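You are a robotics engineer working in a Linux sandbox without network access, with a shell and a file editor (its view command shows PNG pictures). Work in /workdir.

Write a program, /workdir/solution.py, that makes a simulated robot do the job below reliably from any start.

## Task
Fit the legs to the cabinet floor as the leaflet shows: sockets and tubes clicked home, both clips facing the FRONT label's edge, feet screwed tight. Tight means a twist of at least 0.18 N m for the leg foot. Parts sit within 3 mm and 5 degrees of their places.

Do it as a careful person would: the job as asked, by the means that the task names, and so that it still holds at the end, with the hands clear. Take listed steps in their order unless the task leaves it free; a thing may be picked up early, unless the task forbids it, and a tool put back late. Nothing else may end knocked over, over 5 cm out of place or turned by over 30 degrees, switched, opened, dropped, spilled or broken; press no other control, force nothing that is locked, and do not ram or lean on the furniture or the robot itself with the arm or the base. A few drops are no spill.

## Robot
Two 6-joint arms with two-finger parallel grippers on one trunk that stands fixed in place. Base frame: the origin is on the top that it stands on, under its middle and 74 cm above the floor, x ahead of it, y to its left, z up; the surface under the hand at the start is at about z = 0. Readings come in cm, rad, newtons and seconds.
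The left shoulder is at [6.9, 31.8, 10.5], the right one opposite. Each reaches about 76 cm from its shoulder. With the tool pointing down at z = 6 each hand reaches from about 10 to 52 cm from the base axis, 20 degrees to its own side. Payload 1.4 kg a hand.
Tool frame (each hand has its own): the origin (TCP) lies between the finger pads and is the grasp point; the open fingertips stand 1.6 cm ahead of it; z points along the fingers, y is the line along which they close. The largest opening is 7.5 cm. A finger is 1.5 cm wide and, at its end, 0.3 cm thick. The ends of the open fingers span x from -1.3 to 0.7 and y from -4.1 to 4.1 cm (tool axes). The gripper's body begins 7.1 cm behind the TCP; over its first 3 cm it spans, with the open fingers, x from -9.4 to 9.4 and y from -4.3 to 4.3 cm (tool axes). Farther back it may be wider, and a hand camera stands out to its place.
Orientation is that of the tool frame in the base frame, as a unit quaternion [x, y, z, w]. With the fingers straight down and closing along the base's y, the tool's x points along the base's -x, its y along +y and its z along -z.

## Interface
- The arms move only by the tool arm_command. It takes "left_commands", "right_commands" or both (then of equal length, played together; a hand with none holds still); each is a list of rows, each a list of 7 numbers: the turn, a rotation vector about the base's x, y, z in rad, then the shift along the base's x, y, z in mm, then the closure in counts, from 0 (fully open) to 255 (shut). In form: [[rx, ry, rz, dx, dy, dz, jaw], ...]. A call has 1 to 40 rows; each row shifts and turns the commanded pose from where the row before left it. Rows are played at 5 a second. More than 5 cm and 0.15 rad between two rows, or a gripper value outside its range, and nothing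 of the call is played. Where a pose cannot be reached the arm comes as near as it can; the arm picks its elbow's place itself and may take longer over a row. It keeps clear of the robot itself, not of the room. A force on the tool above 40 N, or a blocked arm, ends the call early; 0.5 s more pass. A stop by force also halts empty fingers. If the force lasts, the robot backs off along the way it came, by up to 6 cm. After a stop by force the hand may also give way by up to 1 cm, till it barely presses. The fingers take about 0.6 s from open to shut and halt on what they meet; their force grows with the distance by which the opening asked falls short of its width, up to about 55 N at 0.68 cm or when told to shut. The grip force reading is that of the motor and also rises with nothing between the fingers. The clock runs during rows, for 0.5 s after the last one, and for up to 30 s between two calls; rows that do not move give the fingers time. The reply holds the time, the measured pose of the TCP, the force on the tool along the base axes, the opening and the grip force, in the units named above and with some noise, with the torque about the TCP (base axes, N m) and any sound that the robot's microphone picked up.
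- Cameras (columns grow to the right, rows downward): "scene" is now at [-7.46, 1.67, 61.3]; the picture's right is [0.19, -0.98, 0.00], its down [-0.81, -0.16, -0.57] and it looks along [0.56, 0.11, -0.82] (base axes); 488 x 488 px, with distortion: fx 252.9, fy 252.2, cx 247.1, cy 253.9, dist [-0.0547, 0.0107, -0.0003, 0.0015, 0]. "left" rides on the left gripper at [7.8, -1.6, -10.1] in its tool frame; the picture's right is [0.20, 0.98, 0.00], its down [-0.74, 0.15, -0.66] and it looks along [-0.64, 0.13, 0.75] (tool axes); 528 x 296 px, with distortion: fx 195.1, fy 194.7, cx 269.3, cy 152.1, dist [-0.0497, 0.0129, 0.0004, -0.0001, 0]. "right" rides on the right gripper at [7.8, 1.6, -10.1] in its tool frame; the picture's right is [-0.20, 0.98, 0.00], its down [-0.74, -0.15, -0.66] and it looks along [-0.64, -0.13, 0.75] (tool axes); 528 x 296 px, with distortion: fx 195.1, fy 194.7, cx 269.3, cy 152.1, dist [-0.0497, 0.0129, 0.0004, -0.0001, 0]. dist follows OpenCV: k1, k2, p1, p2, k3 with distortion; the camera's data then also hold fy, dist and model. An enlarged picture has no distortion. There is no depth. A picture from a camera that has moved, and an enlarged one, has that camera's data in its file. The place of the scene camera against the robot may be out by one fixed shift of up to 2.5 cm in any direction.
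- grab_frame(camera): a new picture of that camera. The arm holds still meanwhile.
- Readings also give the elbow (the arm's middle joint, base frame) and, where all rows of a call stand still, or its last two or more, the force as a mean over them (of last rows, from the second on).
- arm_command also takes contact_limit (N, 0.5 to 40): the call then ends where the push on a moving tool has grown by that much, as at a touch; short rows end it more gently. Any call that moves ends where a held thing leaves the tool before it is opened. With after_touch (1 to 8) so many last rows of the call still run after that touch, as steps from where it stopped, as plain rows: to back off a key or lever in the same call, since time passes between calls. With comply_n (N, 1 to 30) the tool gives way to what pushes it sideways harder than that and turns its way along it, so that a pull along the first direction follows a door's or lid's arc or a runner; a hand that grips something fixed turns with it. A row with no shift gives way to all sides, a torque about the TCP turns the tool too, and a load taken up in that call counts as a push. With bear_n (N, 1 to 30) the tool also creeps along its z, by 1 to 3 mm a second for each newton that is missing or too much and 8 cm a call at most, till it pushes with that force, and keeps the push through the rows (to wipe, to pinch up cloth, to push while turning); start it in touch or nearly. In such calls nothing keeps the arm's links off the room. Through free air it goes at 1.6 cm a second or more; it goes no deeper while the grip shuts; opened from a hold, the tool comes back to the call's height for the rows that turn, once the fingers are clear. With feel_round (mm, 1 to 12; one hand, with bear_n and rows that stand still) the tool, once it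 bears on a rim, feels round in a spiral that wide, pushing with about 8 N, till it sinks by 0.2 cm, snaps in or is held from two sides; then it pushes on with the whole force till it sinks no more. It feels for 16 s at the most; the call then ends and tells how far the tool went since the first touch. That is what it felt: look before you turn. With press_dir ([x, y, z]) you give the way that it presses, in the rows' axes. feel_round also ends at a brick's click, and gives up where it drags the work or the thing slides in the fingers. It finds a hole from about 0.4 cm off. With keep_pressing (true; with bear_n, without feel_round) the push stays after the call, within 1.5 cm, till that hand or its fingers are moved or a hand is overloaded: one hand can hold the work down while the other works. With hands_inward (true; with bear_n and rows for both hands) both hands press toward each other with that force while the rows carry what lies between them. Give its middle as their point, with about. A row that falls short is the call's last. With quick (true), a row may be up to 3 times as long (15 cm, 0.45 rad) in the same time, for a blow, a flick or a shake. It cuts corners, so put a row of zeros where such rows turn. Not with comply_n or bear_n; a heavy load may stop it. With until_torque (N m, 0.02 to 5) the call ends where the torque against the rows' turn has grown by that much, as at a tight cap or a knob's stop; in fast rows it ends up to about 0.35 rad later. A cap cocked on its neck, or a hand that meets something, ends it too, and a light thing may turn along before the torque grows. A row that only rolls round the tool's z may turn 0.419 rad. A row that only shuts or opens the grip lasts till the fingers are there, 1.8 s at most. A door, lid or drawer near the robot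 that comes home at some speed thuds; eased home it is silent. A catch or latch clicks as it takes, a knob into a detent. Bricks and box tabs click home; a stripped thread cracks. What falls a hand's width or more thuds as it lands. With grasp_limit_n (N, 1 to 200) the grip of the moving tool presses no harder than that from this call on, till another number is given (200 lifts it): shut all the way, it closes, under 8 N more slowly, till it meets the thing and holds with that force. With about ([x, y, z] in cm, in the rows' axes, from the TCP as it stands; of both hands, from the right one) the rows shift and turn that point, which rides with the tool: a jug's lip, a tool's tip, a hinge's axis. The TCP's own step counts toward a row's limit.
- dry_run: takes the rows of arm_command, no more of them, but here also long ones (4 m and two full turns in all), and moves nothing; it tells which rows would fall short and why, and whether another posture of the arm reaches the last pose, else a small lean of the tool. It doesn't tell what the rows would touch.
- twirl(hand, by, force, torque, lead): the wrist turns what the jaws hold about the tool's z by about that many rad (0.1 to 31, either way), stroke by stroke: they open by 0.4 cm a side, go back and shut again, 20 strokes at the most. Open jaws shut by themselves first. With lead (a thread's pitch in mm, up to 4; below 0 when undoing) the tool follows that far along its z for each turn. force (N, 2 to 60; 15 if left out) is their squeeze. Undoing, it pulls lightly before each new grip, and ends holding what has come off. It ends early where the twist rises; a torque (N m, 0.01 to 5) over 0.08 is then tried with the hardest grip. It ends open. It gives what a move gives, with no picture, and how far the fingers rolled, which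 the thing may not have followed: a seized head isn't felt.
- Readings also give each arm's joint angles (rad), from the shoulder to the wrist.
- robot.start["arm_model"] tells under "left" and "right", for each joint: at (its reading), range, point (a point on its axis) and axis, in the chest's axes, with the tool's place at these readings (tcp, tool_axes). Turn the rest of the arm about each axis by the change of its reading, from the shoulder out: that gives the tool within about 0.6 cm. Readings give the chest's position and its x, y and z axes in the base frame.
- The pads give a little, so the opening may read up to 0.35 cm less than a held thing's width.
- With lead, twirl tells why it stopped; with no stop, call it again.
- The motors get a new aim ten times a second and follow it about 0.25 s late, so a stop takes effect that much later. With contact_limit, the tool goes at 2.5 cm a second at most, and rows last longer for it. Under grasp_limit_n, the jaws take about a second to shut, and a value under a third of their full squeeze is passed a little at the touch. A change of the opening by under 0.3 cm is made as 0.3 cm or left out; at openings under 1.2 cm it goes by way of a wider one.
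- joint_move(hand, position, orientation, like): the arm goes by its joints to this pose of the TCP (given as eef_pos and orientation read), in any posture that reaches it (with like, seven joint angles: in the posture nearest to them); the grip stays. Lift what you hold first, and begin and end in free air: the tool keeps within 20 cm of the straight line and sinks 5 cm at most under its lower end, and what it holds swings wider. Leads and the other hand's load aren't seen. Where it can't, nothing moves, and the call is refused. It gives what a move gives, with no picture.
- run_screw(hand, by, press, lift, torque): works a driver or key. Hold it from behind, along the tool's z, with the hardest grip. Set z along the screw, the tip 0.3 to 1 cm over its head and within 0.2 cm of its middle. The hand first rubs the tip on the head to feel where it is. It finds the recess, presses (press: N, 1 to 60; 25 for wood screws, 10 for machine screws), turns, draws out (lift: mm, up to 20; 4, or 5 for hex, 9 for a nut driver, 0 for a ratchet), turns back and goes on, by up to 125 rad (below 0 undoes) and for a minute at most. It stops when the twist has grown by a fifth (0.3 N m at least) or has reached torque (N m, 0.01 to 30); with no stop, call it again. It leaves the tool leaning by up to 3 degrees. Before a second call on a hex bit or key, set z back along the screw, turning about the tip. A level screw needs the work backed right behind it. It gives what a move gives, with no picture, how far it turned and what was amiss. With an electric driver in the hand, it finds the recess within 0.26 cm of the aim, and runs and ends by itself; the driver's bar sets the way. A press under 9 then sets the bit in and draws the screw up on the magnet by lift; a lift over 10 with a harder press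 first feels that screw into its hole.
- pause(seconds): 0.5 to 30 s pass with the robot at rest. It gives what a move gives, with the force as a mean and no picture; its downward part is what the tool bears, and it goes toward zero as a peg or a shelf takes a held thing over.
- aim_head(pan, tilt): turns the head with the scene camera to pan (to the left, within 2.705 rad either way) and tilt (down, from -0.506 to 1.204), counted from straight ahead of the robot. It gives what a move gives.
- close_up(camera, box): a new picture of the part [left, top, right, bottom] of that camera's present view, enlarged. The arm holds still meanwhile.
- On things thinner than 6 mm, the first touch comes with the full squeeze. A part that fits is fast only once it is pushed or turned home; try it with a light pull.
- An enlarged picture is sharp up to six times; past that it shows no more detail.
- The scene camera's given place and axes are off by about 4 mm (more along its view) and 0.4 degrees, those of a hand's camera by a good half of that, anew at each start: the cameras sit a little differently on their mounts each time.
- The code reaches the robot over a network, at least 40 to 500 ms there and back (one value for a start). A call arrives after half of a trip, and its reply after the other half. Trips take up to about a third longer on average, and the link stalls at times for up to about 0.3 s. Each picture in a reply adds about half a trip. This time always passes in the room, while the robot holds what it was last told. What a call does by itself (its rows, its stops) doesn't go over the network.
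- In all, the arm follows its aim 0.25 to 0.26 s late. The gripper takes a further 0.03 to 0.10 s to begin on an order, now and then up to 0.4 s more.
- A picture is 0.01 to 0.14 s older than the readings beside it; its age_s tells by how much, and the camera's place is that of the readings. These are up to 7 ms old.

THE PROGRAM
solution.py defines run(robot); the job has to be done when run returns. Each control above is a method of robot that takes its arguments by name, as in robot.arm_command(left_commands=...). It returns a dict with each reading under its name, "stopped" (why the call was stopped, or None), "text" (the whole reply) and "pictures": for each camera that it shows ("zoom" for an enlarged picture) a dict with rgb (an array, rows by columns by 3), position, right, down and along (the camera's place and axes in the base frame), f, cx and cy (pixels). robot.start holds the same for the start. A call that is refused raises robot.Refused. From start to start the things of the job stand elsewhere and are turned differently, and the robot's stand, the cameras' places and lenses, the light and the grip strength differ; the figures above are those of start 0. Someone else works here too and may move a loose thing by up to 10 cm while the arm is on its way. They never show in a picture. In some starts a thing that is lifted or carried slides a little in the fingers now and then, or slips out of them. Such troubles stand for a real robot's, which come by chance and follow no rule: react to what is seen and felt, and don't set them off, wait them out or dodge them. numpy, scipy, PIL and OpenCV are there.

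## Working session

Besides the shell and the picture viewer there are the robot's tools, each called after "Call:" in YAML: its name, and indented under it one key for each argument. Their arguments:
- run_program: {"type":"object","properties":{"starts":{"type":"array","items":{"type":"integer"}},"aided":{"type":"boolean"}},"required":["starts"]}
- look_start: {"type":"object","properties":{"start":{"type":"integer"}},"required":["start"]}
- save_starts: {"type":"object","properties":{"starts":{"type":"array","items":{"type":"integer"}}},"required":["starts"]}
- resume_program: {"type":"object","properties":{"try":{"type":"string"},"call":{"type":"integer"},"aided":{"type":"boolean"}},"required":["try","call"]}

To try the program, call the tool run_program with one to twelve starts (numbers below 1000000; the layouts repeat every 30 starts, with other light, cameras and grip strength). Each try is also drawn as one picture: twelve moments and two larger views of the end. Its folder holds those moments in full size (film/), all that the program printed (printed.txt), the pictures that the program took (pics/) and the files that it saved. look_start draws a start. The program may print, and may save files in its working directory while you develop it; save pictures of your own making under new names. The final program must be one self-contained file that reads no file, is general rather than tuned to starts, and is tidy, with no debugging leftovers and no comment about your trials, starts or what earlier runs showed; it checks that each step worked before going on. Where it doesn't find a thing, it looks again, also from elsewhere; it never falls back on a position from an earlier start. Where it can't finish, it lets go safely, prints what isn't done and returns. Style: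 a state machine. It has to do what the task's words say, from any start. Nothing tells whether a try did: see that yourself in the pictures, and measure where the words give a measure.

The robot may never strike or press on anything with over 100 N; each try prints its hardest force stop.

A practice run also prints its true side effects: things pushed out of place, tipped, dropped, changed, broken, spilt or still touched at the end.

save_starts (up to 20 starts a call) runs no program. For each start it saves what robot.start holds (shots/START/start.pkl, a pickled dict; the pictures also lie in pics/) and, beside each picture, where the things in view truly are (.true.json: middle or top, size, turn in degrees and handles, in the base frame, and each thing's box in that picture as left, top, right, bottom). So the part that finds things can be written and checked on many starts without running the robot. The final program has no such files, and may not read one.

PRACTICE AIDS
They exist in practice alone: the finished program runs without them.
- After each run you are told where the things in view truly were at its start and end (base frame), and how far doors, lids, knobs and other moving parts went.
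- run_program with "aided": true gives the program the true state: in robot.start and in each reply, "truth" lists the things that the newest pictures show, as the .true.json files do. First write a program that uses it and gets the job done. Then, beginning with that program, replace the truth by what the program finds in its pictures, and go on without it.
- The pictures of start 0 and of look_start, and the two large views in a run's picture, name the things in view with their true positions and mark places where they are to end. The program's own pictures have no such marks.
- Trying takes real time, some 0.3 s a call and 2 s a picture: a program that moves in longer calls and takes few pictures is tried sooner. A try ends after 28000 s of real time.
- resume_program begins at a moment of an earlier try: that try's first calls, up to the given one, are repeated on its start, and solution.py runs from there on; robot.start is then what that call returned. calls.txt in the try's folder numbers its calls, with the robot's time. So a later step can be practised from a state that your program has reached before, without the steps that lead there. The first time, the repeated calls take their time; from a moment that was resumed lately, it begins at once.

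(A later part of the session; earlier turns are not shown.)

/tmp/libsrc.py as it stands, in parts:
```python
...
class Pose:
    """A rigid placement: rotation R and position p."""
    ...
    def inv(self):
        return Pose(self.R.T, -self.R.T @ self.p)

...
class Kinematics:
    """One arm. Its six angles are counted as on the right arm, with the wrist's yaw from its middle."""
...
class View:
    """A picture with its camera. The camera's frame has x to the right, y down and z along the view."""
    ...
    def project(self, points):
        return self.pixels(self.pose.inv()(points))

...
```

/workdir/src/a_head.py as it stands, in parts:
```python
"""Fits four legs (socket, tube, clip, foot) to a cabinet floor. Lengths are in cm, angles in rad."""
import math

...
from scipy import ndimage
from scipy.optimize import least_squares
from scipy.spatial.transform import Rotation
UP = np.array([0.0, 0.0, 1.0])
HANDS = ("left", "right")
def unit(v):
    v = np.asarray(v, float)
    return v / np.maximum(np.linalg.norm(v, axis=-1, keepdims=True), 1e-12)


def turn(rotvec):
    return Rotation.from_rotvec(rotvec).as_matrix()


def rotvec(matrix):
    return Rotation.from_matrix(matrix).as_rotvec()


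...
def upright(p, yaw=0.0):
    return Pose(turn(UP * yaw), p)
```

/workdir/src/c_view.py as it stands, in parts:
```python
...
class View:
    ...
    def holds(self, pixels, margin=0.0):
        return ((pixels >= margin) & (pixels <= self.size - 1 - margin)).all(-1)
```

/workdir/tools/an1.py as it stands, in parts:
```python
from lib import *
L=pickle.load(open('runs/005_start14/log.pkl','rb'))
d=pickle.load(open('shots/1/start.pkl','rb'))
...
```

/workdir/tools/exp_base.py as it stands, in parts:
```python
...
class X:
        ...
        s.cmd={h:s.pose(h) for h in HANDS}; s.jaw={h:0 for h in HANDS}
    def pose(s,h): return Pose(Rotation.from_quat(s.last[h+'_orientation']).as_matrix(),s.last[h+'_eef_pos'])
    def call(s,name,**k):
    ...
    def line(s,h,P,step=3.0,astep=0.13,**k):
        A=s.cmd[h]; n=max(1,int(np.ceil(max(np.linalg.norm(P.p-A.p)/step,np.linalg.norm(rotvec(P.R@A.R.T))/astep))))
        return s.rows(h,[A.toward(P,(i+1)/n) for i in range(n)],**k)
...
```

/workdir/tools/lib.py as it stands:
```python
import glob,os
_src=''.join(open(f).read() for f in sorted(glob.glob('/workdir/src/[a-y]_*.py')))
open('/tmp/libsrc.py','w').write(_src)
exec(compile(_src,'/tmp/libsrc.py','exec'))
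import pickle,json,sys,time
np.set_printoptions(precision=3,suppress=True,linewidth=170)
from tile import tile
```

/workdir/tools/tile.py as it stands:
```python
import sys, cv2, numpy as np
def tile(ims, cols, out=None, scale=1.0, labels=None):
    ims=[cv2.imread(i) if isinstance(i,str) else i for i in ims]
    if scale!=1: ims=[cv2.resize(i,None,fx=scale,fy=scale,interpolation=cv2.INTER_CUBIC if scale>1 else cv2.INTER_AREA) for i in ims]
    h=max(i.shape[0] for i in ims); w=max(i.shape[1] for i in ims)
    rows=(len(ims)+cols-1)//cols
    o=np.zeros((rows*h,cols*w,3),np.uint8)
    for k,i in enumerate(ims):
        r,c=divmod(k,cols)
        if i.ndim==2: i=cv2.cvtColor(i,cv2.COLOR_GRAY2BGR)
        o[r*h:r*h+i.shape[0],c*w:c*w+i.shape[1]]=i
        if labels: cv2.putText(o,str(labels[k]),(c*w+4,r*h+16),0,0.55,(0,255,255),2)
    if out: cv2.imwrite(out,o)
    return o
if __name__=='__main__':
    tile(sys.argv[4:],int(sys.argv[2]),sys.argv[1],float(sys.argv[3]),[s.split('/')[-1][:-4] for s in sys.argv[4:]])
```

View /workdir/view/b.png

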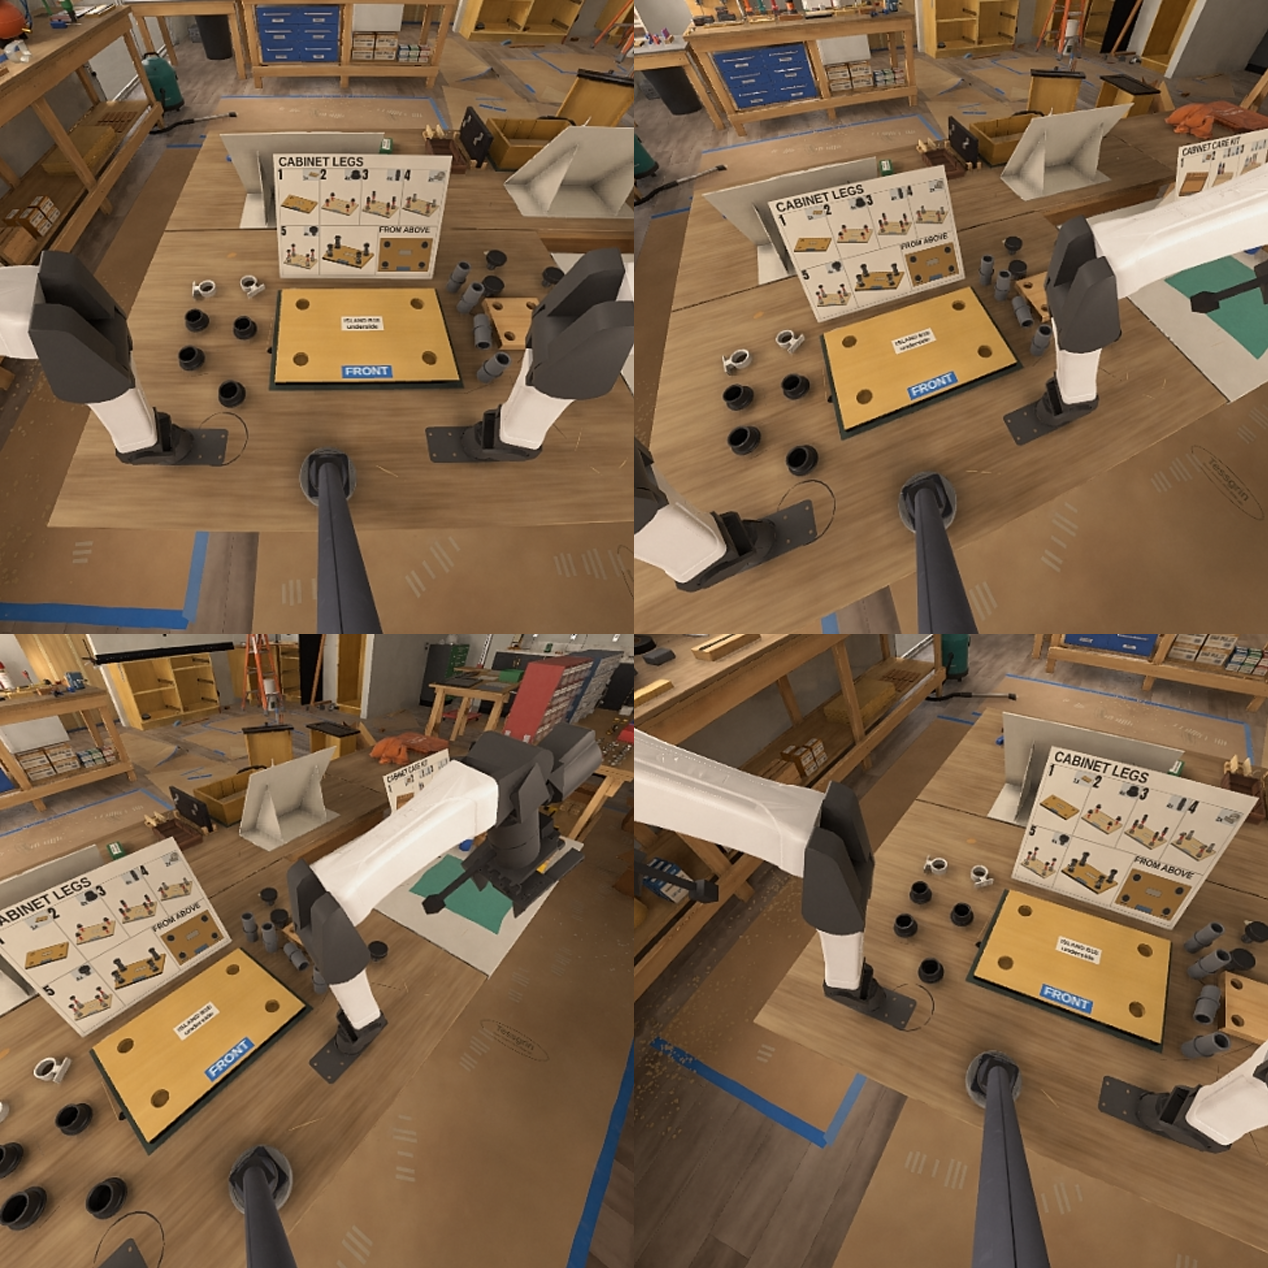

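```bash
cd /workdir; cat > tools/an2.py <<'E'
from lib import *
L=pickle.load(open('runs/005_start14/log.pkl','rb'))
J=[e for e in L if e['tag']=='jaw']
ims=[]
for e in [J[6],J[8],J[0],J[2]]:
    im=(255*(e['pic']['rgb'][...,::-1]/255.)**0.55).astype(np.uint8)[70:,100:470]
    im=cv2.resize(im,None,fx=2.6,fy=2.6,interpolation=cv2.INTER_CUBIC)
    for x in range(100,470,20): cv2.putText(im,str(x),(int((x-100+.5)*2.6),10),0,.35,(255,0,0)); cv2.line(im,(int((x-100+.5)*2.6),0),(int((x-100+.5)*2.6),20),(255,0,0))
    for y in range(80,296,20): cv2.putText(im,str(y),(0,int((y-70+.5)*2.6)),0,.35,(255,0,0)); cv2.line(im,(0,int((y-70+.5)*2.6)),(20,int((y-70+.5)*2.6)),(255,0,0))
    ims.append(im)
tile(ims,2,'view/b.png',1)
for e in (J[0],J[6]):
    h=e['cam']; T=Pose(Rotation.from_quat(e['read'][h+'_orientation']).as_matrix(),e['read'][h+'_eef_pos']); C=T.inv()@View(e['pic']).pose; print(h,C.p,C.R.T)
E
python3 tools/an2.py
```

```text
left [  7.762  -1.696 -10.073] [[ 0.202  0.979 -0.001]
 [-0.739  0.152 -0.656]
 [-0.643  0.134  0.754]]
right [ 7.793  1.654 -9.932] [[-0.202  0.979  0.001]
 [-0.738 -0.152 -0.658]
 [-0.644 -0.134  0.753]]
```

View /workdir/view/b.png

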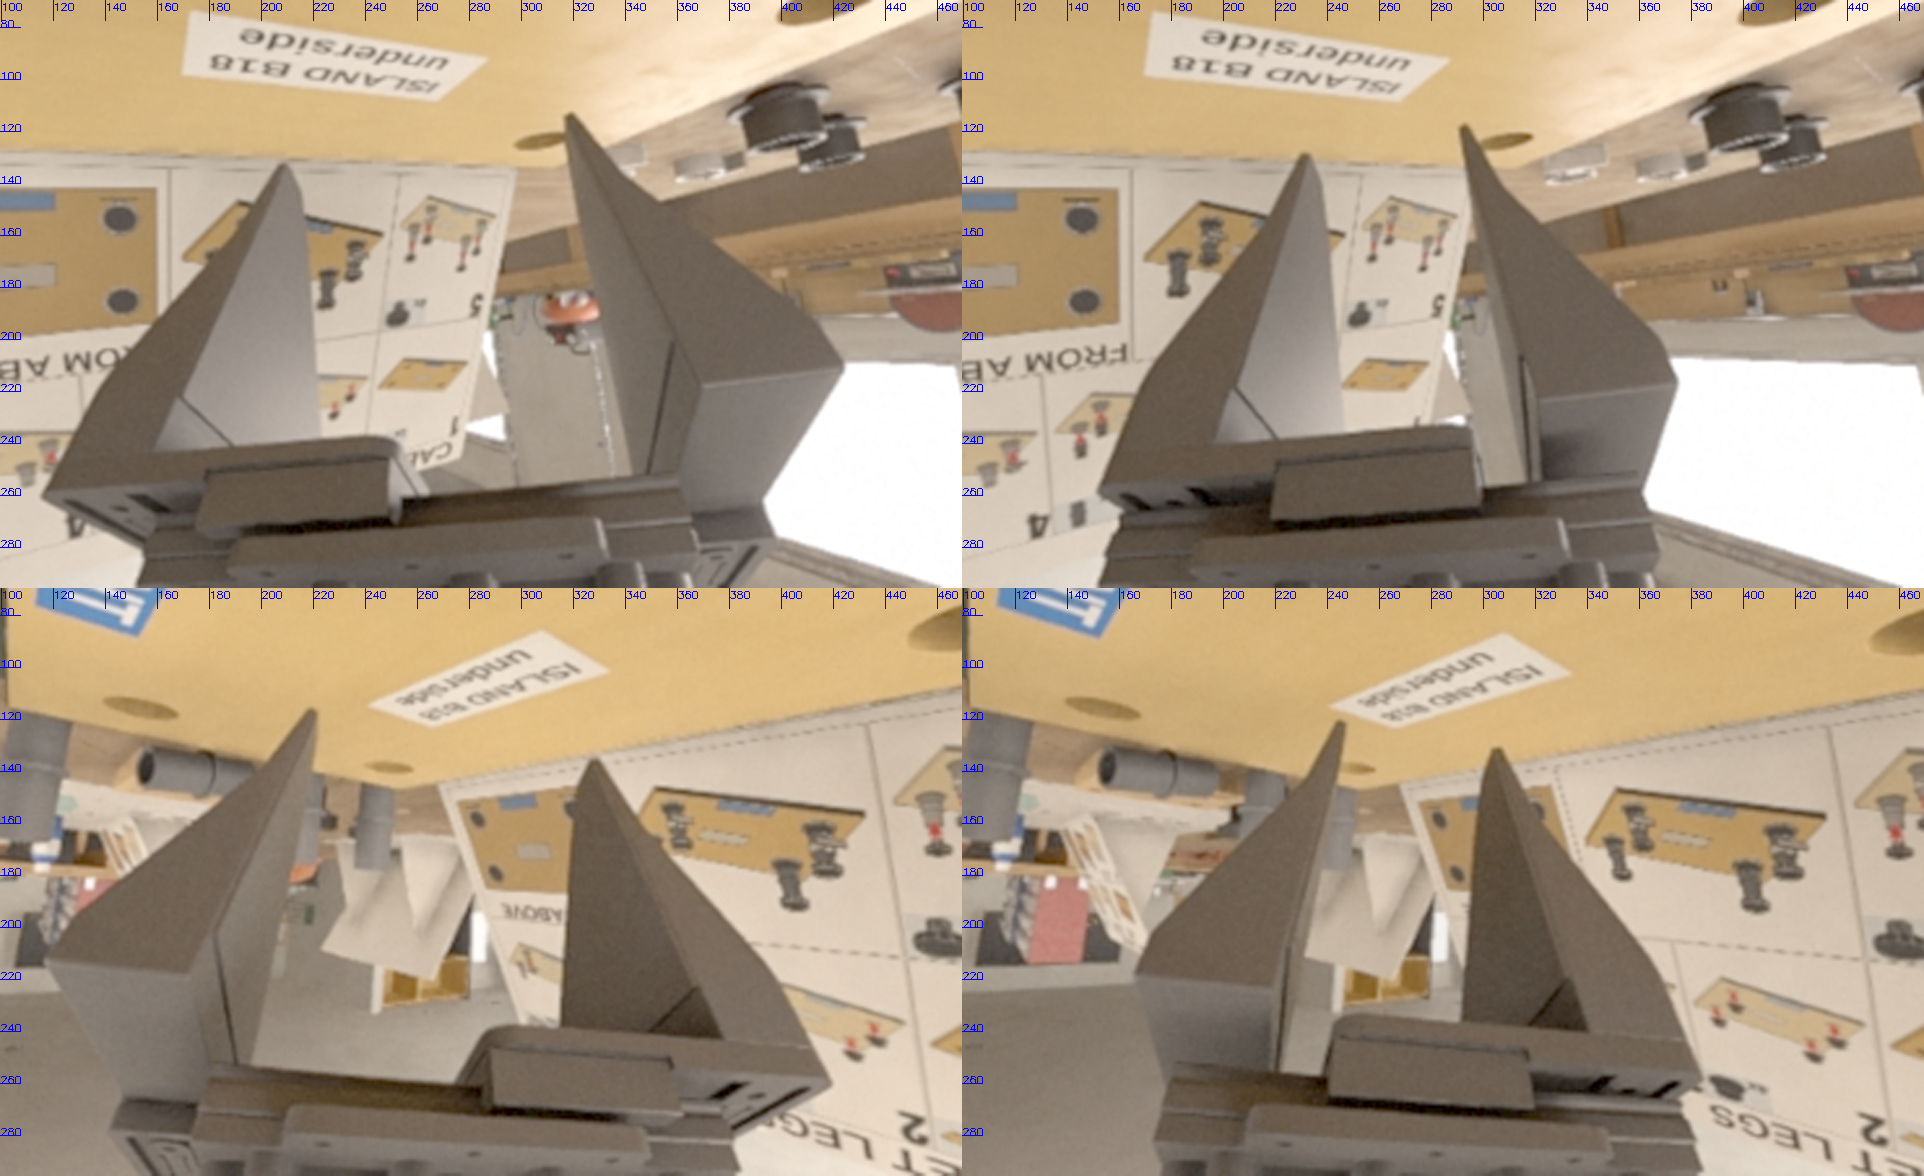

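```bash
cd /workdir; cat > tools/an2.py <<'E'
from lib import *
L=pickle.load(open('runs/005_start14/log.pkl','rb'))
J=[e for e in L if e['tag']=='jaw']
e=J[6];h='right';T=Pose(Rotation.from_quat(e['read'][h+'_orientation']).as_matrix(),e['read'][h+'_eef_pos']); v=View(e['pic']); v.pose=T.inv()@v.pose
P={'A':[((283,163),(343,153)),((302,198),(360,183)),((320,437),(381,428)),((105,385),(183,378)),((44,495),(137,492)),((180,397),(276,390)),((392,437),(505,427))],
'B':[((570,114),(503,125)),((845,368),(716,383)),((703,385),(577,400)),((673,340),(562,355)),((633,476),(530,483)),((763,500),(682,495)),((640,200),(545,205))]}
for k,sg in (('A',-1),('B',1)):
    for a,b in P[k]:
        px=np.array([a,b])/2.6+[99.5,69.5]
        f=lambda X:(v.project(np.array([X+[0,sg*3.75,0],X+[0,sg*2.0,0]]))-px).ravel()
        r=least_squares(f,np.zeros(3)); print(k,r.x*[1,sg,1],np.abs(r.fun).max().round(1))
E
python3 tools/an2.py
```

```text
A [0.718 0.556 1.55 ] 0.2
A [-0.238  0.321  1.233] 1.0
A [-4.861  0.623 -3.56 ] 0.7
A [ 0.276  3.003 -4.747] 0.2
A [ 0.512  2.779 -6.931] 0.6
A [ 0.981  0.511 -5.644] 0.5
A [ 0.41  -3.095 -6.354] 0.1
B [ 0.617 -0.181  1.67 ] 0.1
B [ 0.673  2.166 -6.175] 0.1
B [ 0.806  0.189 -6.254] 0.1
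B [ 0.482  0.128 -5.279] 0.3
B [-1.594 -0.713 -6.465] 0.4
B [-5.435  2.537 -5.725] 2.4
B [ 1.244  0.325 -2.595] 1.8
```

```bash
cd /workdir; sed -i 's/^from scipy.optimize import least_squares/from scipy.optimize import least_squares\nfrom scipy.spatial import ConvexHull/' src/a_head.py
cat >> src/c_view.py <<'E'
    def scale_at(self, point):
        """Pixels per cm at that point."""
        return self.focal[0] / max(self.pose.inv()(point)[2], 1.0)

    @cached_property
    def tones(self):
        """The picture, smoothed, with the dark tones spread."""
        return cv2.GaussianBlur(255 * (self.rgb.astype(np.float32) / 255) ** 0.7, (0, 0), 0.8)

    @cached_property
    def edge_field(self):
        """For each pixel, how clear its edge is (0 to 1) times the cosine and sine of twice the edge's direction."""
        gx, gy = (cv2.Sobel(self.tones, cv2.CV_32F, *d, scale=1 / 8) for d in ((1, 0), (0, 1)))
        field = np.dstack([(gx * gx - gy * gy).mean(2), 2 * (gx * gy).mean(2)])
        energy = np.linalg.norm(field, axis=2, keepdims=True)
        return field / (energy + CLEAR_EDGE ** 2)

    def sample(self, image, pixels):
        flat = np.asarray(pixels, np.float32).reshape(len(pixels), -1, 2)
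        values = cv2.remap(image, flat, None, cv2.INTER_LINEAR, borderMode=cv2.BORDER_REPLICATE)
        return values.reshape(np.shape(pixels)[:-1] + image.shape[2:])

    def edges_near(self, pixels, normals, reach):
        """For each pixel, the offset along its normal to the likeliest edge, and how clear that is (0 to 1)."""
        steps = np.arange(-math.ceil(reach) - 1.5, math.ceil(reach) + 1.6, 0.5)
        along = normals[:, ::-1] * [1, -1]
        line = pixels[:, None] + steps[None, :, None] * normals[:, None]
        profile = sum(self.sample(self.tones, line + side * along[:, None]) for side in (-1.5, 0, 1.5)) / 3
        slope = np.sqrt(((profile[:, 2:] - profile[:, :-2]) ** 2).mean(2))
        before, here, after, steps = slope[:, :-2], slope[:, 1:-1], slope[:, 2:], steps[2:-2]
        clear = np.where((here >= before) & (here > after), here ** 2 / (here ** 2 + CLEAR_EDGE ** 2), 0)
        best = np.argmax(clear * here ** 0.25 * np.exp(-(1.4 * steps / reach) ** 2), 1)
        a, b, c, clear = (v[np.arange(len(best)), best] for v in (before, here, after, clear))
        return steps[best] + 0.25 * np.clip((c - a) / np.maximum(2 * b - a - c, 1e-6), -1, 1), clear

E
sed -i 's/^# -* pictures/&\n\nCLEAR_EDGE = 2.5\n/' src/c_view.py
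sed -i 's/^import math/import math\nfrom functools import cached_property/' src/a_head.py
cat > src/d_shape.py <<'E'

# ---------------------------------------------------------------- shapes

def box_corners(low, high):
    return np.array([[x, y, z] for x in (low[0], high[0]) for y in (low[1], high[1]) for z in (low[2], high[2])], float)


def box_lines(low, high):
    c = box_corners(low, high)
    return [(c[i], c[i + k]) for k in (1, 2, 4) for i in range(8) if not i & k]


def flat_lines(low, high, z):
    c = [(low[0], low[1], z), (high[0], low[1], z), (high[0], high[1], z), (low[0], high[1], z)]
    return [(c[i - 1], c[i]) for i in range(4)]


class Shape:
    """A solid: a profile of (radius, height) points turned round z, counter-clockwise, plus convex blocks.
    Its drawn edges are the profile's rims and outlines, and the given lines and circles."""

    def __init__(self, profile=(), blocks=(), lines=(), circles=()):
        self.profile = np.array(profile, float).reshape(-1, 2)
        self.blocks = [np.array(b, float) for b in blocks]
        self.planes = [np.unique(ConvexHull(b).equations.round(6), axis=0) for b in self.blocks]
        self.lines = np.array(lines, float).reshape(-1, 2, 3)
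        self.circles = list(circles)
        self.start, self.end = self.profile, np.roll(self.profile, -1, 0)
        self.normal = unit((self.end - self.start)[:, ::-1] * [1, -1])
        ring = np.linspace(0, 2 * np.pi, 16, endpoint=False)
        rims = [np.c_[r * np.cos(ring), r * np.sin(ring), z + 0 * ring] for r, z in self.profile]
        self.corners = np.vstack(rims + self.blocks + [self.lines.reshape(-1, 3)])
        self.middle = (self.corners.min(0) + self.corners.max(0)) / 2
        self.radius = np.linalg.norm(self.corners - self.middle, axis=1).max()

    def hit(self, eye, rays):
        """How far each unit ray from the eye goes till it meets the solid (inf where it misses)."""
        reach = np.full(len(rays), np.inf)
        to_middle = self.middle - eye
        near = to_middle @ to_middle - np.maximum(rays @ to_middle, 0) ** 2 < self.radius ** 2
        rays, found = rays[near], reach[near]
        with np.errstate(divide="ignore", invalid="ignore"):
            flat_a, flat_b, flat_c = (rays[:, :2] ** 2).sum(1), rays[:, :2] @ eye[:2], eye[:2] @ eye[:2]
            for (r0, z0), (r1, z1) in zip(self.start, self.end):
                if z0 == z1:
                    t = (z0 - eye[2]) / rays[:, 2]
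                    rr = flat_c + t * (2 * flat_b + t * flat_a)
                    found = np.where((t > 0) & (t < found) & ((rr - r0 * r0) * (rr - r1 * r1) <= 0), t, found)
                elif r0 + r1 > 0:
                    slope = (r1 - r0) / (z1 - z0)
                    at_eye, rate = r0 + slope * (eye[2] - z0), slope * rays[:, 2]
                    a, b = flat_a - rate ** 2, flat_b - at_eye * rate
                    root = np.sqrt(b * b - a * (flat_c - at_eye ** 2))
                    for t in ((-b - root) / a, (-b + root) / a):
                        z = eye[2] + t * rays[:, 2]
                        found = np.where((t > 0) & (t < found) & ((z - z0) * (z - z1) <= 0), t, found)
            for planes in self.planes:
                rate = rays @ planes[:, :3].T
                t = -(planes[:, :3] @ eye + planes[:, 3]) / rate
                enter, leave = np.where(rate < 0, t, 0).max(1), np.where(rate >= 0, t, np.inf).min(1)
                found = np.where((enter < leave) & (enter < found), enter, found)
        reach[near] = found
        return reach

    def edges(self, eye, spacing):
        """Points on the edges that can be seen from the eye, and the edges' directions there."""
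        points, directions, lifted = [], [], []

        def add_line(a, b, outward):
            count = max(1, round(np.linalg.norm(b - a) / spacing))
            points.append(a + (np.arange(count)[:, None] + 0.5) / count * (b - a))
            directions.append(np.tile(unit(b - a), (count, 1)))
            lifted.append(points[-1] + 0.02 * outward)

        def add_circle(centre, r, outward):
            angle = np.linspace(0, 2 * np.pi, max(12, round(2 * np.pi * r / spacing)), endpoint=False)
            radial = np.c_[np.cos(angle), np.sin(angle), 0 * angle]
            points.append(centre + r * radial)
            directions.append(radial[:, [1, 0, 2]] * [-1, 1, 0])
            lifted.append(points[-1] + 0.02 * (outward[0] * radial + outward[1] * UP))

        for i, ((r0, z0), (r1, z1)) in enumerate(zip(self.start, self.end)):
            if r0 > 0:
                add_circle(UP * z0, r0, unit(self.normal[i] + self.normal[i - 1]))
            if r0 == r1 and z1 > z0 and np.hypot(*eye[:2]) > r0:
                for side in (-1, 1):
                    angle = math.atan2(eye[1], eye[0]) + side * math.acos(r0 / np.hypot(*eye[:2]))
                    radial = np.array([math.cos(angle), math.sin(angle), 0])
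                    add_line(r0 * radial + UP * z0, r0 * radial + UP * z1, radial)
        for a, b in self.lines:
            add_line(a, b, np.zeros(3))
        for centre, r in self.circles:
            add_circle(np.array(centre), r, (0, 1))
        points, directions, lifted = np.vstack(points), np.vstack(directions), np.vstack(lifted) - eye
        seen = self.hit(eye, unit(lifted)) > np.linalg.norm(lifted, axis=1) - 0.03
        return points[seen], directions[seen]


class Body:
    """A shape at a pose."""

    def __init__(self, shape, pose):
        self.shape, self.pose = shape, pose

    def moved(self, motion):
        return Body(self.shape, motion @ self.pose)

    def hit(self, eye, rays):
        return self.shape.hit(self.pose.inv()(eye), rays @ self.pose.R)

    @property
    def middle(self):
        return self.pose(self.shape.middle)


def unhidden(eye, points, screens, slack=0.1):
    """Which points none of the screening bodies hides from the eye."""
    distance = np.linalg.norm(points - eye, axis=1)
    rays, seen = (points - eye) / distance[:, None], np.ones(len(points), bool)
    for screen in screens:
        seen &= screen.hit(eye, rays) > distance - slack
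    return seen


def seen_edges(view, bodies, screens=(), gap=5.0):
    """The bodies' edge points that the view shows, about so many pixels apart, and their directions."""
    eye, points, directions = view.pose.p, [], []
    for body in bodies:
        spacing = max(gap / view.scale_at(body.middle), body.shape.radius / 60)
        p, d = body.shape.edges(body.pose.inv()(eye), min(spacing, 0.8))
        p, d = body.pose(p), d @ body.pose.R.T
        local = view.pose.inv()(p)
        keep = (local[:, 2] > 2) & view.holds(view.pixels(local), 3) & (np.abs((unit(local) * (d @ view.pose.R)).sum(1)) < 0.97)
        keep[keep] = unhidden(eye, p[keep], [b for b in list(bodies) + list(screens) if b is not body])
        points.append(p[keep])
        directions.append(d[keep])
    return np.vstack(points), np.vstack(directions)


def edge_pixels(view, points, directions):
    pixels = view.project(points)
    along = unit(view.project(points + 0.01 * directions) - pixels)
    return pixels, along[:, ::-1] * [1, -1]


def shift_scores(view, pixels, normals, reach, blur=1.2):
    """How well edges at these pixels match the picture's for each shift of up to reach pixels each way."""
    reach = int(reach)
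    low, high = np.floor(pixels.min(0)).astype(int), np.ceil(pixels.max(0)).astype(int) + 1
    stencil = np.zeros((*(high - low)[::-1], 2), np.float32)
    at = np.round(pixels).astype(int) - low
    np.add.at(stencil, (at[:, 1], at[:, 0]), np.c_[normals[:, 0] ** 2 - normals[:, 1] ** 2, 2 * normals.prod(1)])
    field = np.pad(view.edge_field, ((reach + 1,) * 2, (reach + 1,) * 2, (0, 0)))
    field = field[low[1] + 1:high[1] + 2 * reach + 1, low[0] + 1:high[0] + 2 * reach + 1]
    return cv2.GaussianBlur(cv2.matchTemplate(field, stencil, cv2.TM_CCORR), (0, 0), blur) / len(pixels)


class Fit:
    """Moves a rigid group of bodies till its edges lie on the pictures' edges.
    The motion is counted about and along the axes of frame; slack gives its expected size (3 shifts, 3 turns)."""

    def __init__(self, views, bodies, frame, slack, screens=()):
        self.views, self.bodies, self.frame, self.screens = views, bodies, frame, list(screens)
        self.slack = np.maximum(np.array(slack, float), 1e-5)
        self.state, self.spread = np.zeros(6), np.diag(self.slack ** 2)
        self.match, self.count = 0.0, 0

    def motion_of(self, state):
        return self.frame @ Pose(turn(state[3:]), state[:3]) @ self.frame.inv()

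    @property
    def motion(self):
        return self.motion_of(self.state)

    def edges(self, view):
        motion = self.motion
        points, directions = seen_edges(view, [b.moved(motion) for b in self.bodies], self.screens)
        return motion.inv()(points), directions @ motion.R

    def linear(self, view, points, directions):
        """The edge points' pixels and normals, and how the pixels move with the state."""
        motion = self.motion
        pixels, normals = edge_pixels(view, motion(points), directions @ motion.R.T)
        rates = [(view.project(self.motion_of(self.state + 1e-4 * step)(points)) - pixels) / 1e-4 for step in np.eye(6)]
        return pixels, normals, np.stack(rates, -1)

    def solve(self, rates, offsets, weights):
        stiffness = (rates.T * weights) @ rates + np.diag(self.slack ** -2.0)
        self.spread = np.linalg.inv(stiffness)
        return self.spread @ ((rates.T * weights) @ offsets - self.state / self.slack ** 2)

    def starts(self, view, reach, count):
        """States in which the edges, shifted as a whole by up to reach pixels, match best, with their scores."""
        points, directions = self.edges(view)
        if len(points) < 12:
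            return []
        pixels, normals, rates = self.linear(view, points, directions)
        scores = shift_scores(view, pixels, normals, reach)
        rows, columns = np.nonzero(scores == ndimage.maximum_filter(scores, 7))
        rates, found = rates.reshape(-1, 6), []
        gain = np.linalg.solve(rates.T @ rates / len(points) + np.diag(self.slack ** -2.0), rates.T / len(points))
        for k in np.argsort(-scores[rows, columns])[:count]:
            shift = np.array([columns[k], rows[k]]) - int(reach)
            found.append((scores[rows[k], columns[k]], self.state + gain @ np.tile(shift, len(points))))
        return found

    def refine(self, reaches=(8, 5, 3, 2)):
        for reach in reaches:
            edges = [(view, *self.edges(view)) for view in self.views]
            edges = [e for e in edges if len(e[1])]
            self.match, self.count = 0.0, sum(len(e[1]) for e in edges)
            if self.count < 12:
                break
            for _ in range(2):
                rates, offsets, clear = [], [], []
                for view, points, directions in edges:
                    pixels, normals, rate = self.linear(view, points, directions)
                    offset, clarity = view.edges_near(pixels, normals, reach)
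                    rates.append(np.einsum("nik,ni->nk", rate, normals))
                    offsets.append(offset)
                    clear.append(clarity)
                rates, offsets, clear = np.vstack(rates), np.concatenate(offsets), np.concatenate(clear)
                step = np.zeros(6)
                for width in (0.6 * reach, 0.35 * reach, 0.3 * reach):
                    weights = clear / (1 + ((offsets - rates @ step) / width) ** 2) ** 2
                    step = self.solve(rates, offsets, weights / (0.5 + 0.5 * reach) ** 2)
                self.state = self.state + step
                self.match = float(np.mean(clear * np.exp(-0.5 * (offsets - rates @ step) ** 2)))
        return self

    def search(self, reach, guesses=(np.zeros(6),), count=3, reaches=(8, 5, 3, 2)):
        """Refines the best few starts near the guessed states and keeps the one that ends best."""
        starts, ends = [], []
        for guess in guesses:
            self.state = np.array(guess, float)
            starts += self.starts(self.views[0], reach, count)
        for _, state in sorted(starts, key=lambda s: -s[0])[:count]:
            self.state = state
            self.refine(reaches)
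            ends.append((self.match - 0.002 * ((self.state / self.slack) ** 2).sum(), self.state, self.spread, self.match, self.count))
        if ends:
            self.state, self.spread, self.match, self.count = max(ends, key=lambda e: e[0])[1:]
        return self

E
cat > src/e_parts.py <<'E'

# ---------------------------------------------------------------- the things of the job

BOARD_TOP = 2.0
HOLES = np.array([[8.0, 14.5, 0], [8.0, -14.5, 0], [-7.5, 14.5, 0], [-7.5, -14.5, 0]])
BOARD = Shape(blocks=[box_corners((-13, -20, -1.8), (13, 20, 0))],
              lines=box_lines((-13, -20, -1.8), (13, 20, 0)) + flat_lines((0, -5), (4, 5), 0.03)
              + flat_lines((-12.3, -5.5), (-9.3, 5.5), 0.03),
              circles=[(hole, 1.77) for hole in HOLES])

FINGER = np.array([[0.75, 0, 1.65], [0.75, 0.35, 1.65], [-0.3, 0, 1.5], [-0.3, 0.35, 1.5], [-5.5, 0, -4], [-5.5, 2.6, -5.5],
                   [0.75, 2.7, -4.6], [0.75, 2.7, -7.2], [0.75, 0, -7.2], [-5.5, 0, -7.2]])


def gripper_shape(width, margin=0.0):
    grown = FINGER + margin * np.sign(FINGER - [0, 0.2, 0])
    fingers = [(grown + [0, width / 2, 0]) * [1, side, 1] for side in (-1, 1)]
    return Shape(blocks=fingers + [box_corners((-9.4, -4.3, -11), (0.8 + margin, 4.3, -6.2 + margin))])

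E
cat >> tools/lib.py <<'E'
def readpose(e,h): return Pose(Rotation.from_quat(e['read'][h+'_orientation']).as_matrix(),e['read'][h+'_eef_pos'])
def draw(view,bodies,screens=(),scale=1,gamma=0.7,col=(0,0,255),gap=4,im=None):
    if im is None:
        im=(255*(view.rgb[...,::-1]/255.)**gamma).astype(np.uint8)
        im=cv2.resize(im,None,fx=scale,fy=scale,interpolation=cv2.INTER_CUBIC)
    if bodies:
        p,d=seen_edges(view,bodies,screens,gap)
        for u in (view.project(p)+.5)*scale-.5: im[int(round(u[1])),int(round(u[0]))]=col; im[int(round(u[1])),int(round(u[0]))+1]=col if scale>1 else im[int(round(u[1])),int(round(u[0]))+1]
    return im
def kins():
    d=pickle.load(open('/workdir/shots/1/start.pkl','rb'))
    return {h:Kinematics(d['arm_model'][h],[0,0,10.5]) for h in HANDS}
def perr(A,B):
    "A relative to B in world axes: mm, deg"
    return np.r_[(A.p-B.p)*10,np.degrees(rotvec(A.R@B.R.T))]
E
cat > tools/an3.py <<'E'
from lib import *
run=sys.argv[1]
L=pickle.load(open(f'runs/{run}/log.pkl','rb')); K=kins()
B=[t for t in L[0]['truth'] if 'cabinet' in t['name']][0]['centre']
board=Body(BOARD,upright([B[0],B[1],2.0]))
ims=[];out=[]
np.set_printoptions(precision=1)
for e in L:
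    if e['tag'] not in('hand','head','board'): continue
    h=e['cam']; v=View(e['pic']); t=time.time()
    if h=='scene':
        f=Fit([v],[board],v.pose,[2,2,2,.02,.02,.02]).search(40)
    else:
        T=readpose(e,h); g=Body(gripper_shape(e['read'][h+'_width'],0.4),T)
        f=Fit([v],[board],v.pose,[1,1,1,.08,.08,.08],[g]).search(35,[[0,0,0,0,0,a] for a in np.arange(-.12,.121,.03)],count=4)
    v.pose=f.motion.inv()@v.told
    if h=='scene': print(e['tag'],'%.2f'%f.match,f.count,perr(v.pose,v.told).round(2).tolist(),(np.sqrt(np.diag(f.spread))*[10,10,10,57,57,57]).round(2).tolist())
    else:
        Tt=f.motion.inv()@T; D=T.inv()@Tt
        if '-v' in sys.argv: print(h,'%.2f'%f.match,f.count,perr(Tt,T),'tool',perr(D,Pose()),'sd',np.sqrt(np.diag(f.spread))*[10,10,10,57,57,57],'%.1fs'%(time.time()-t))
        ims.append(draw(v,[board],[g.moved(f.motion.inv())],1))
        out.append((e,v.pose.R,v.pose.p,f.spread,f.match,f.count))
tile(ims[::3],3,'view/a.png')
pickle.dump(out,open(f'runs/{run}/pnp.pkl','wb'))
E
python3 tools/an3.py 005_start14 -v
```

```text
head 0.93 344 [10.72, 13.17, 12.38, -0.19, 0.07, -0.53] [6.36, 4.84, 2.39, 0.38, 0.49, 0.18]
board 0.95 506 [9.79, 14.19, 12.83, -0.17, -0.04, -0.53] [2.04, 1.47, 0.71, 0.12, 0.16, 0.05]
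head 0.94 344 [10.44, 11.17, 12.88, -0.04, 0.11, -0.43] [6.18, 5.36, 1.96, 0.42, 0.47, 0.19]
board 0.96 501 [9.68, 13.09, 13.19, -0.11, -0.01, -0.51] [2.01, 1.67, 0.55, 0.13, 0.15, 0.06]
head 0.95 344 [10.28, 10.22, 13.18, 0.07, 0.13, -0.43] [4.68, 5.41, 2.95, 0.41, 0.38, 0.21]
board 0.96 503 [9.6, 12.21, 13.55, -0.06, 0.01, -0.49] [1.43, 1.64, 0.91, 0.12, 0.12, 0.06]
head 0.95 344 [9.97, 12.98, 11.67, -0.17, -0.08, -0.5] [5.14, 4.22, 3.45, 0.33, 0.44, 0.17]
board 0.96 533 [9.64, 14.59, 12.24, -0.17, -0.12, -0.52] [1.53, 1.22, 1.02, 0.1, 0.13, 0.05]
head 0.94 344 [9.24, 11.98, 12.62, 0.07, 0.06, -0.47] [6.31, 5.41, 2.05, 0.42, 0.43, 0.27]
board 0.95 516 [8.26, 13.76, 13.15, -0.01, -0.06, -0.51] [1.95, 1.68, 0.6, 0.13, 0.13, 0.08]
left 0.95 244 [-4.  -3.8 -1.9  1.6 -3.  -1.2] tool [ 1.2 -5.1  2.5 -2.1 -0.5  2.8] sd [1.  0.9 0.4 0.2 0.2 0.1] 0.1s
left 0.96 194 [-4.2 -7.  -2.1  1.  -3.2 -1.3] tool [ 2.6 -7.1  3.8 -1.1 -1.7  3. ] sd [2.1 1.4 0.8 0.3 0.4 0.1] 0.1s
left 0.95 242 [-5.2 -4.7 -3.   1.2 -2.9 -1.2] tool [ 0.7 -6.7  3.6 -2.2 -0.6  2.5] sd [0.7 0.5 0.5 0.1 0.2 0.1] 0.1s
left 0.96 190 [-2.3 -6.2 -1.8  1.4 -2.6 -2.1] tool [-0.9 -6.2  2.8 -2.1 -1.1  2.7] sd [1.2 1.8 0.7 0.3 0.2 0.1] 0.1s
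left 0.95 238 [-5.7 -3.9 -3.4  1.2 -2.6 -1.1] tool [ 1.2 -7.   3.1 -2.  -0.3  2.3] sd [0.9 0.7 0.5 0.2 0.2 0.1] 0.1s
left 0.90 248 [-0.6 -5.  -4.7  0.7 -2.9 -2.4] tool [ 1.3 -3.7  5.6 -0.2 -2.4  2.9] sd [1.1 1.1 0.7 0.2 0.2 0.1] 0.1s
left 0.87 222 [-1.7 -4.3 -3.6  0.6 -2.5 -1.7] tool [-1.9 -4.5  3.1 -2.2 -1.3  1.7] sd [1.5 2.1 0.6 0.4 0.3 0.3] 0.1s
left 0.94 171 [-2.8 -5.9 -1.5  1.4 -2.  -2.2] tool [ 0.5 -6.6  0.8 -1.5 -1.5  2.6] sd [0.8 1.2 0.7 0.2 0.2 0.1] 0.1s
left 0.95 254 [-3.2 -3.6 -2.2  1.4 -2.7 -0.7] tool [ 0.1 -4.9  1.9 -2.3 -0.6  2.1] sd [1.  1.  0.4 0.2 0.2 0.1] 0.1s
left 0.96 102 [-1.1 -5.   2.5  2.  -1.5 -1.3] tool [ 4.6 -2.7 -1.9  0.5 -1.6  2.3] sd [2.6 1.6 1.4 0.5 0.8 0.3] 0.1s
left 0.85 322 [-1.8 -3.7 -2.7  1.2 -3.1 -0.7] tool [-0.  -3.4  3.5 -2.4 -1.   2.1] sd [1.  1.5 0.5 0.2 0.2 0.1] 0.1s
left 0.91 168 [-4.5 -5.  -1.3  1.4 -2.1 -1.7] tool [-0.9 -6.7  0.2 -2.  -0.6  2.2] sd [1.1 1.2 0.5 0.3 0.2 0.1] 0.1s
left 0.88 192 [-1.7 -4.6 -3.5  0.3 -2.9 -2.1] tool [-3.3 -2.9  4.2 -2.7 -0.6  2.4] sd [0.9 2.2 0.6 0.4 0.2 0.2] 0.1s
left 0.96 235 [-3.9 -2.8 -3.3  0.5 -2.8 -1. ] tool [-2.8 -3.3  3.9 -2.   1.2  1.9] sd [1.3 1.3 0.9 0.2 0.2 0.2] 0.1s
left 0.96 253 [-4.5 -5.9 -2.1  1.1 -2.5 -2.2] tool [-1.5 -7.2  2.2 -2.1 -0.7  2.7] sd [0.5 0.7 0.4 0.2 0.1 0.1] 0.1s
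left 0.87 218 [-3.8 -0.9 -1.7  1.6 -2.4 -1. ] tool [ 1.1 -4.1  0.4 -2.3  0.1  2. ] sd [0.9 0.7 0.3 0.1 0.2 0.2] 0.1s
left 0.92 274 [-2.8 -5.2 -4.8  0.5 -3.4 -1.1] tool [-2.  -4.6  5.7 -2.6 -0.6  2.4] sd [0.7 0.7 0.5 0.2 0.2 0.1] 0.1s
left 0.86 193 [-3.2 -3.9 -0.4  0.9 -2.1 -1.8] tool [-3.8 -3.3 -0.2 -2.   0.4  2.1] sd [2.5 1.1 0.5 0.2 0.4 0.3] 0.1s
left 0.96 213 [-5.1 -3.1 -1.9  1.8 -2.9 -1.1] tool [ 1.9 -5.7  1.8 -2.3 -0.3  2.8] sd [0.9 0.8 0.8 0.2 0.2 0.1] 0.1s
left 0.95 128 [-1.  -5.6 -0.1  1.9 -2.  -1.6] tool [ 4.6 -3.1  1.3  0.2 -1.5  2.8] sd [1.9 1.5 1.  0.4 0.5 0.2] 0.1s
left 0.90 238 [-2.  -3.9 -2.2  1.3 -2.6 -1.1] tool [-0.6 -4.2  2.5 -2.3 -0.9  1.9] sd [0.8 1.3 0.4 0.2 0.1 0.1] 0.1s
left 0.96 198 [-0.7  0.2 -1.9  0.9 -2.9 -1.3] tool [-0.3 -1.2  1.6 -0.5  2.2  2.4] sd [1.1 0.7 0.5 0.2 0.3 0.1] 0.1s
right 0.97 188 [-4.   3.8 -0.2 -0.8 -0.9  0.9] tool [ 0.9  5.4 -1.   0.7 -0.4 -1.3] sd [1.8 1.7 1.3 0.3 0.4 0.2] 0.1s
right 0.92 244 [-0.1  4.  -0.9 -0.6 -1.3  1. ] tool [-1.   3.9  0.9  0.6 -1.1 -1.1] sd [1.1 1.3 0.7 0.2 0.2 0.1] 0.1s
right 0.95 203 [-1.1  3.5 -0.4 -1.  -1.1  0.8] tool [-0.3  3.6  0.9  1.1 -0.5 -1.2] sd [1.2 1.  0.6 0.2 0.2 0.1] 0.1s
right 0.92 277 [-0.9  1.5 -2.2 -0.9 -1.7  0.2] tool [ 0.4  1.1  2.5  1.6 -0.3 -1. ] sd [0.8 0.8 0.5 0.2 0.2 0.1] 0.1s
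right 0.94 187 [-2.7  3.9 -2.3 -0.1 -1.4  0.8] tool [-1.5  3.9  3.2  1.  -0.4 -1.2] sd [1.6 1.5 1.1 0.3 0.3 0.2] 0.1s
right 0.96 146 [-2.3  2.7 -3.3 -1.1 -1.3  0.9] tool [ 1.9  3.1  3.1  1.1 -0.4 -1.6] sd [0.9 0.4 0.4 0.2 0.3 0.1] 0.1s
right 0.94 127 [-1.6  5.4 -0.1  0.2 -1.1  1.1] tool [-2.4  5.1  0.2  0.2 -1.2 -1.1] sd [4.2 1.5 2.  0.4 1.  0.4] 0.1s
right 0.95 193 [-3.3  0.1 -2.9 -0.6 -0.5  0.4] tool [-1.1  3.7  2.2  0.3  0.6 -0.6] sd [1.7 1.4 0.6 0.3 0.3 0.3] 0.1s
right 0.95 272 [-1.7  4.3 -1.4 -0.7 -0.8  1.4] tool [-1.7  4.5  0.6  1.  -0.4 -1.3] sd [0.9 0.9 0.3 0.2 0.1 0.1] 0.1s
right 0.91 138 [-3.1 -2.4 -2.4 -0.9 -0.8  0.5] tool [ 1.7  4.2  0.8  0.2  1.  -0.8] sd [1.7 1.1 0.7 0.3 0.4 0.2] 0.1s
right 0.96 160 [-3.4  1.9  1.8 -0.8 -1.2  0.9] tool [ 0.7  3.6 -2.2  0.6 -0.5 -1.5] sd [5.3 3.4 4.6 0.5 0.9 0.5] 0.1s
right 0.94 210 [ 0.1  3.5  0.1 -1.3 -1.7  0.7] tool [ 0.6  3.3  1.   0.7 -1.5 -1.5] sd [1.3 1.5 0.7 0.4 0.2 0.1] 0.1s
right 0.94 176 [ 0.4  4.6 -1.1 -0.5 -1.1  1. ] tool [-1.3  4.4  1.2  0.7 -0.9 -1. ] sd [0.8 1.2 0.7 0.3 0.2 0.1] 0.1s
right 0.96 238 [-2.8  0.8 -1.6 -0.9 -1.1  0.2] tool [ 0.3  3.2  0.9  1.   0.6 -0.9] sd [0.5 0.4 0.6 0.1 0.1 0.1] 0.1s
right 0.97 152 [-2.   3.6 -0.3 -0.9 -1.5  0.9] tool [-0.3  4.   0.9  1.  -0.6 -1.6] sd [0.8 0.7 0.4 0.2 0.3 0.1] 0.1s
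right 0.94 211 [ 2.8  3.  -1.4 -0.8 -1.7  0.7] tool [-1.8  3.1  2.4  0.3 -1.6 -1.2] sd [1.4 1.4 0.8 0.3 0.2 0.1] 0.1s
right 0.96 202 [-1.8  4.7 -1.5 -0.6 -0.9  0.8] tool [-0.8  5.1  1.2  0.9 -0.5 -0.8] sd [0.9 1.  0.5 0.2 0.1 0.1] 0.1s
right 0.96 169 [-3.3 -1.3 -3.6 -1.2 -0.7  0.7] tool [-2.3  3.8  2.4 -0.5  1.  -1.1] sd [3.  1.6 1.  0.4 0.7 0.2] 0.1s
right 0.95 205 [-1.1  3.2 -0.6 -1.1 -1.1  0.9] tool [-0.5  3.4  0.5  1.1 -0.5 -1.4] sd [0.8 0.7 0.4 0.2 0.2 0.1] 0.1s
right 0.95 194 [ 2.8  1.2 -1.3 -1.4 -1.2  1.3] tool [-1.   2.8  1.4  0.1 -1.8 -1.4] sd [1.4 1.3 0.8 0.3 0.3 0.1] 0.1s
right 0.97 205 [-1.2  2.9 -1.5 -0.8 -1.   0.3] tool [-0.2  2.9  2.   1.1 -0.4 -0.7] sd [0.6 0.5 0.3 0.2 0.2 0.1] 0.1s
right 0.94 210 [ 2.7  2.7 -2.1 -0.8 -1.6  0.9] tool [-2.3  2.8  2.4  0.6 -1.6 -1. ] sd [1.1 1.  0.5 0.2 0.2 0.1] 0.1s
```

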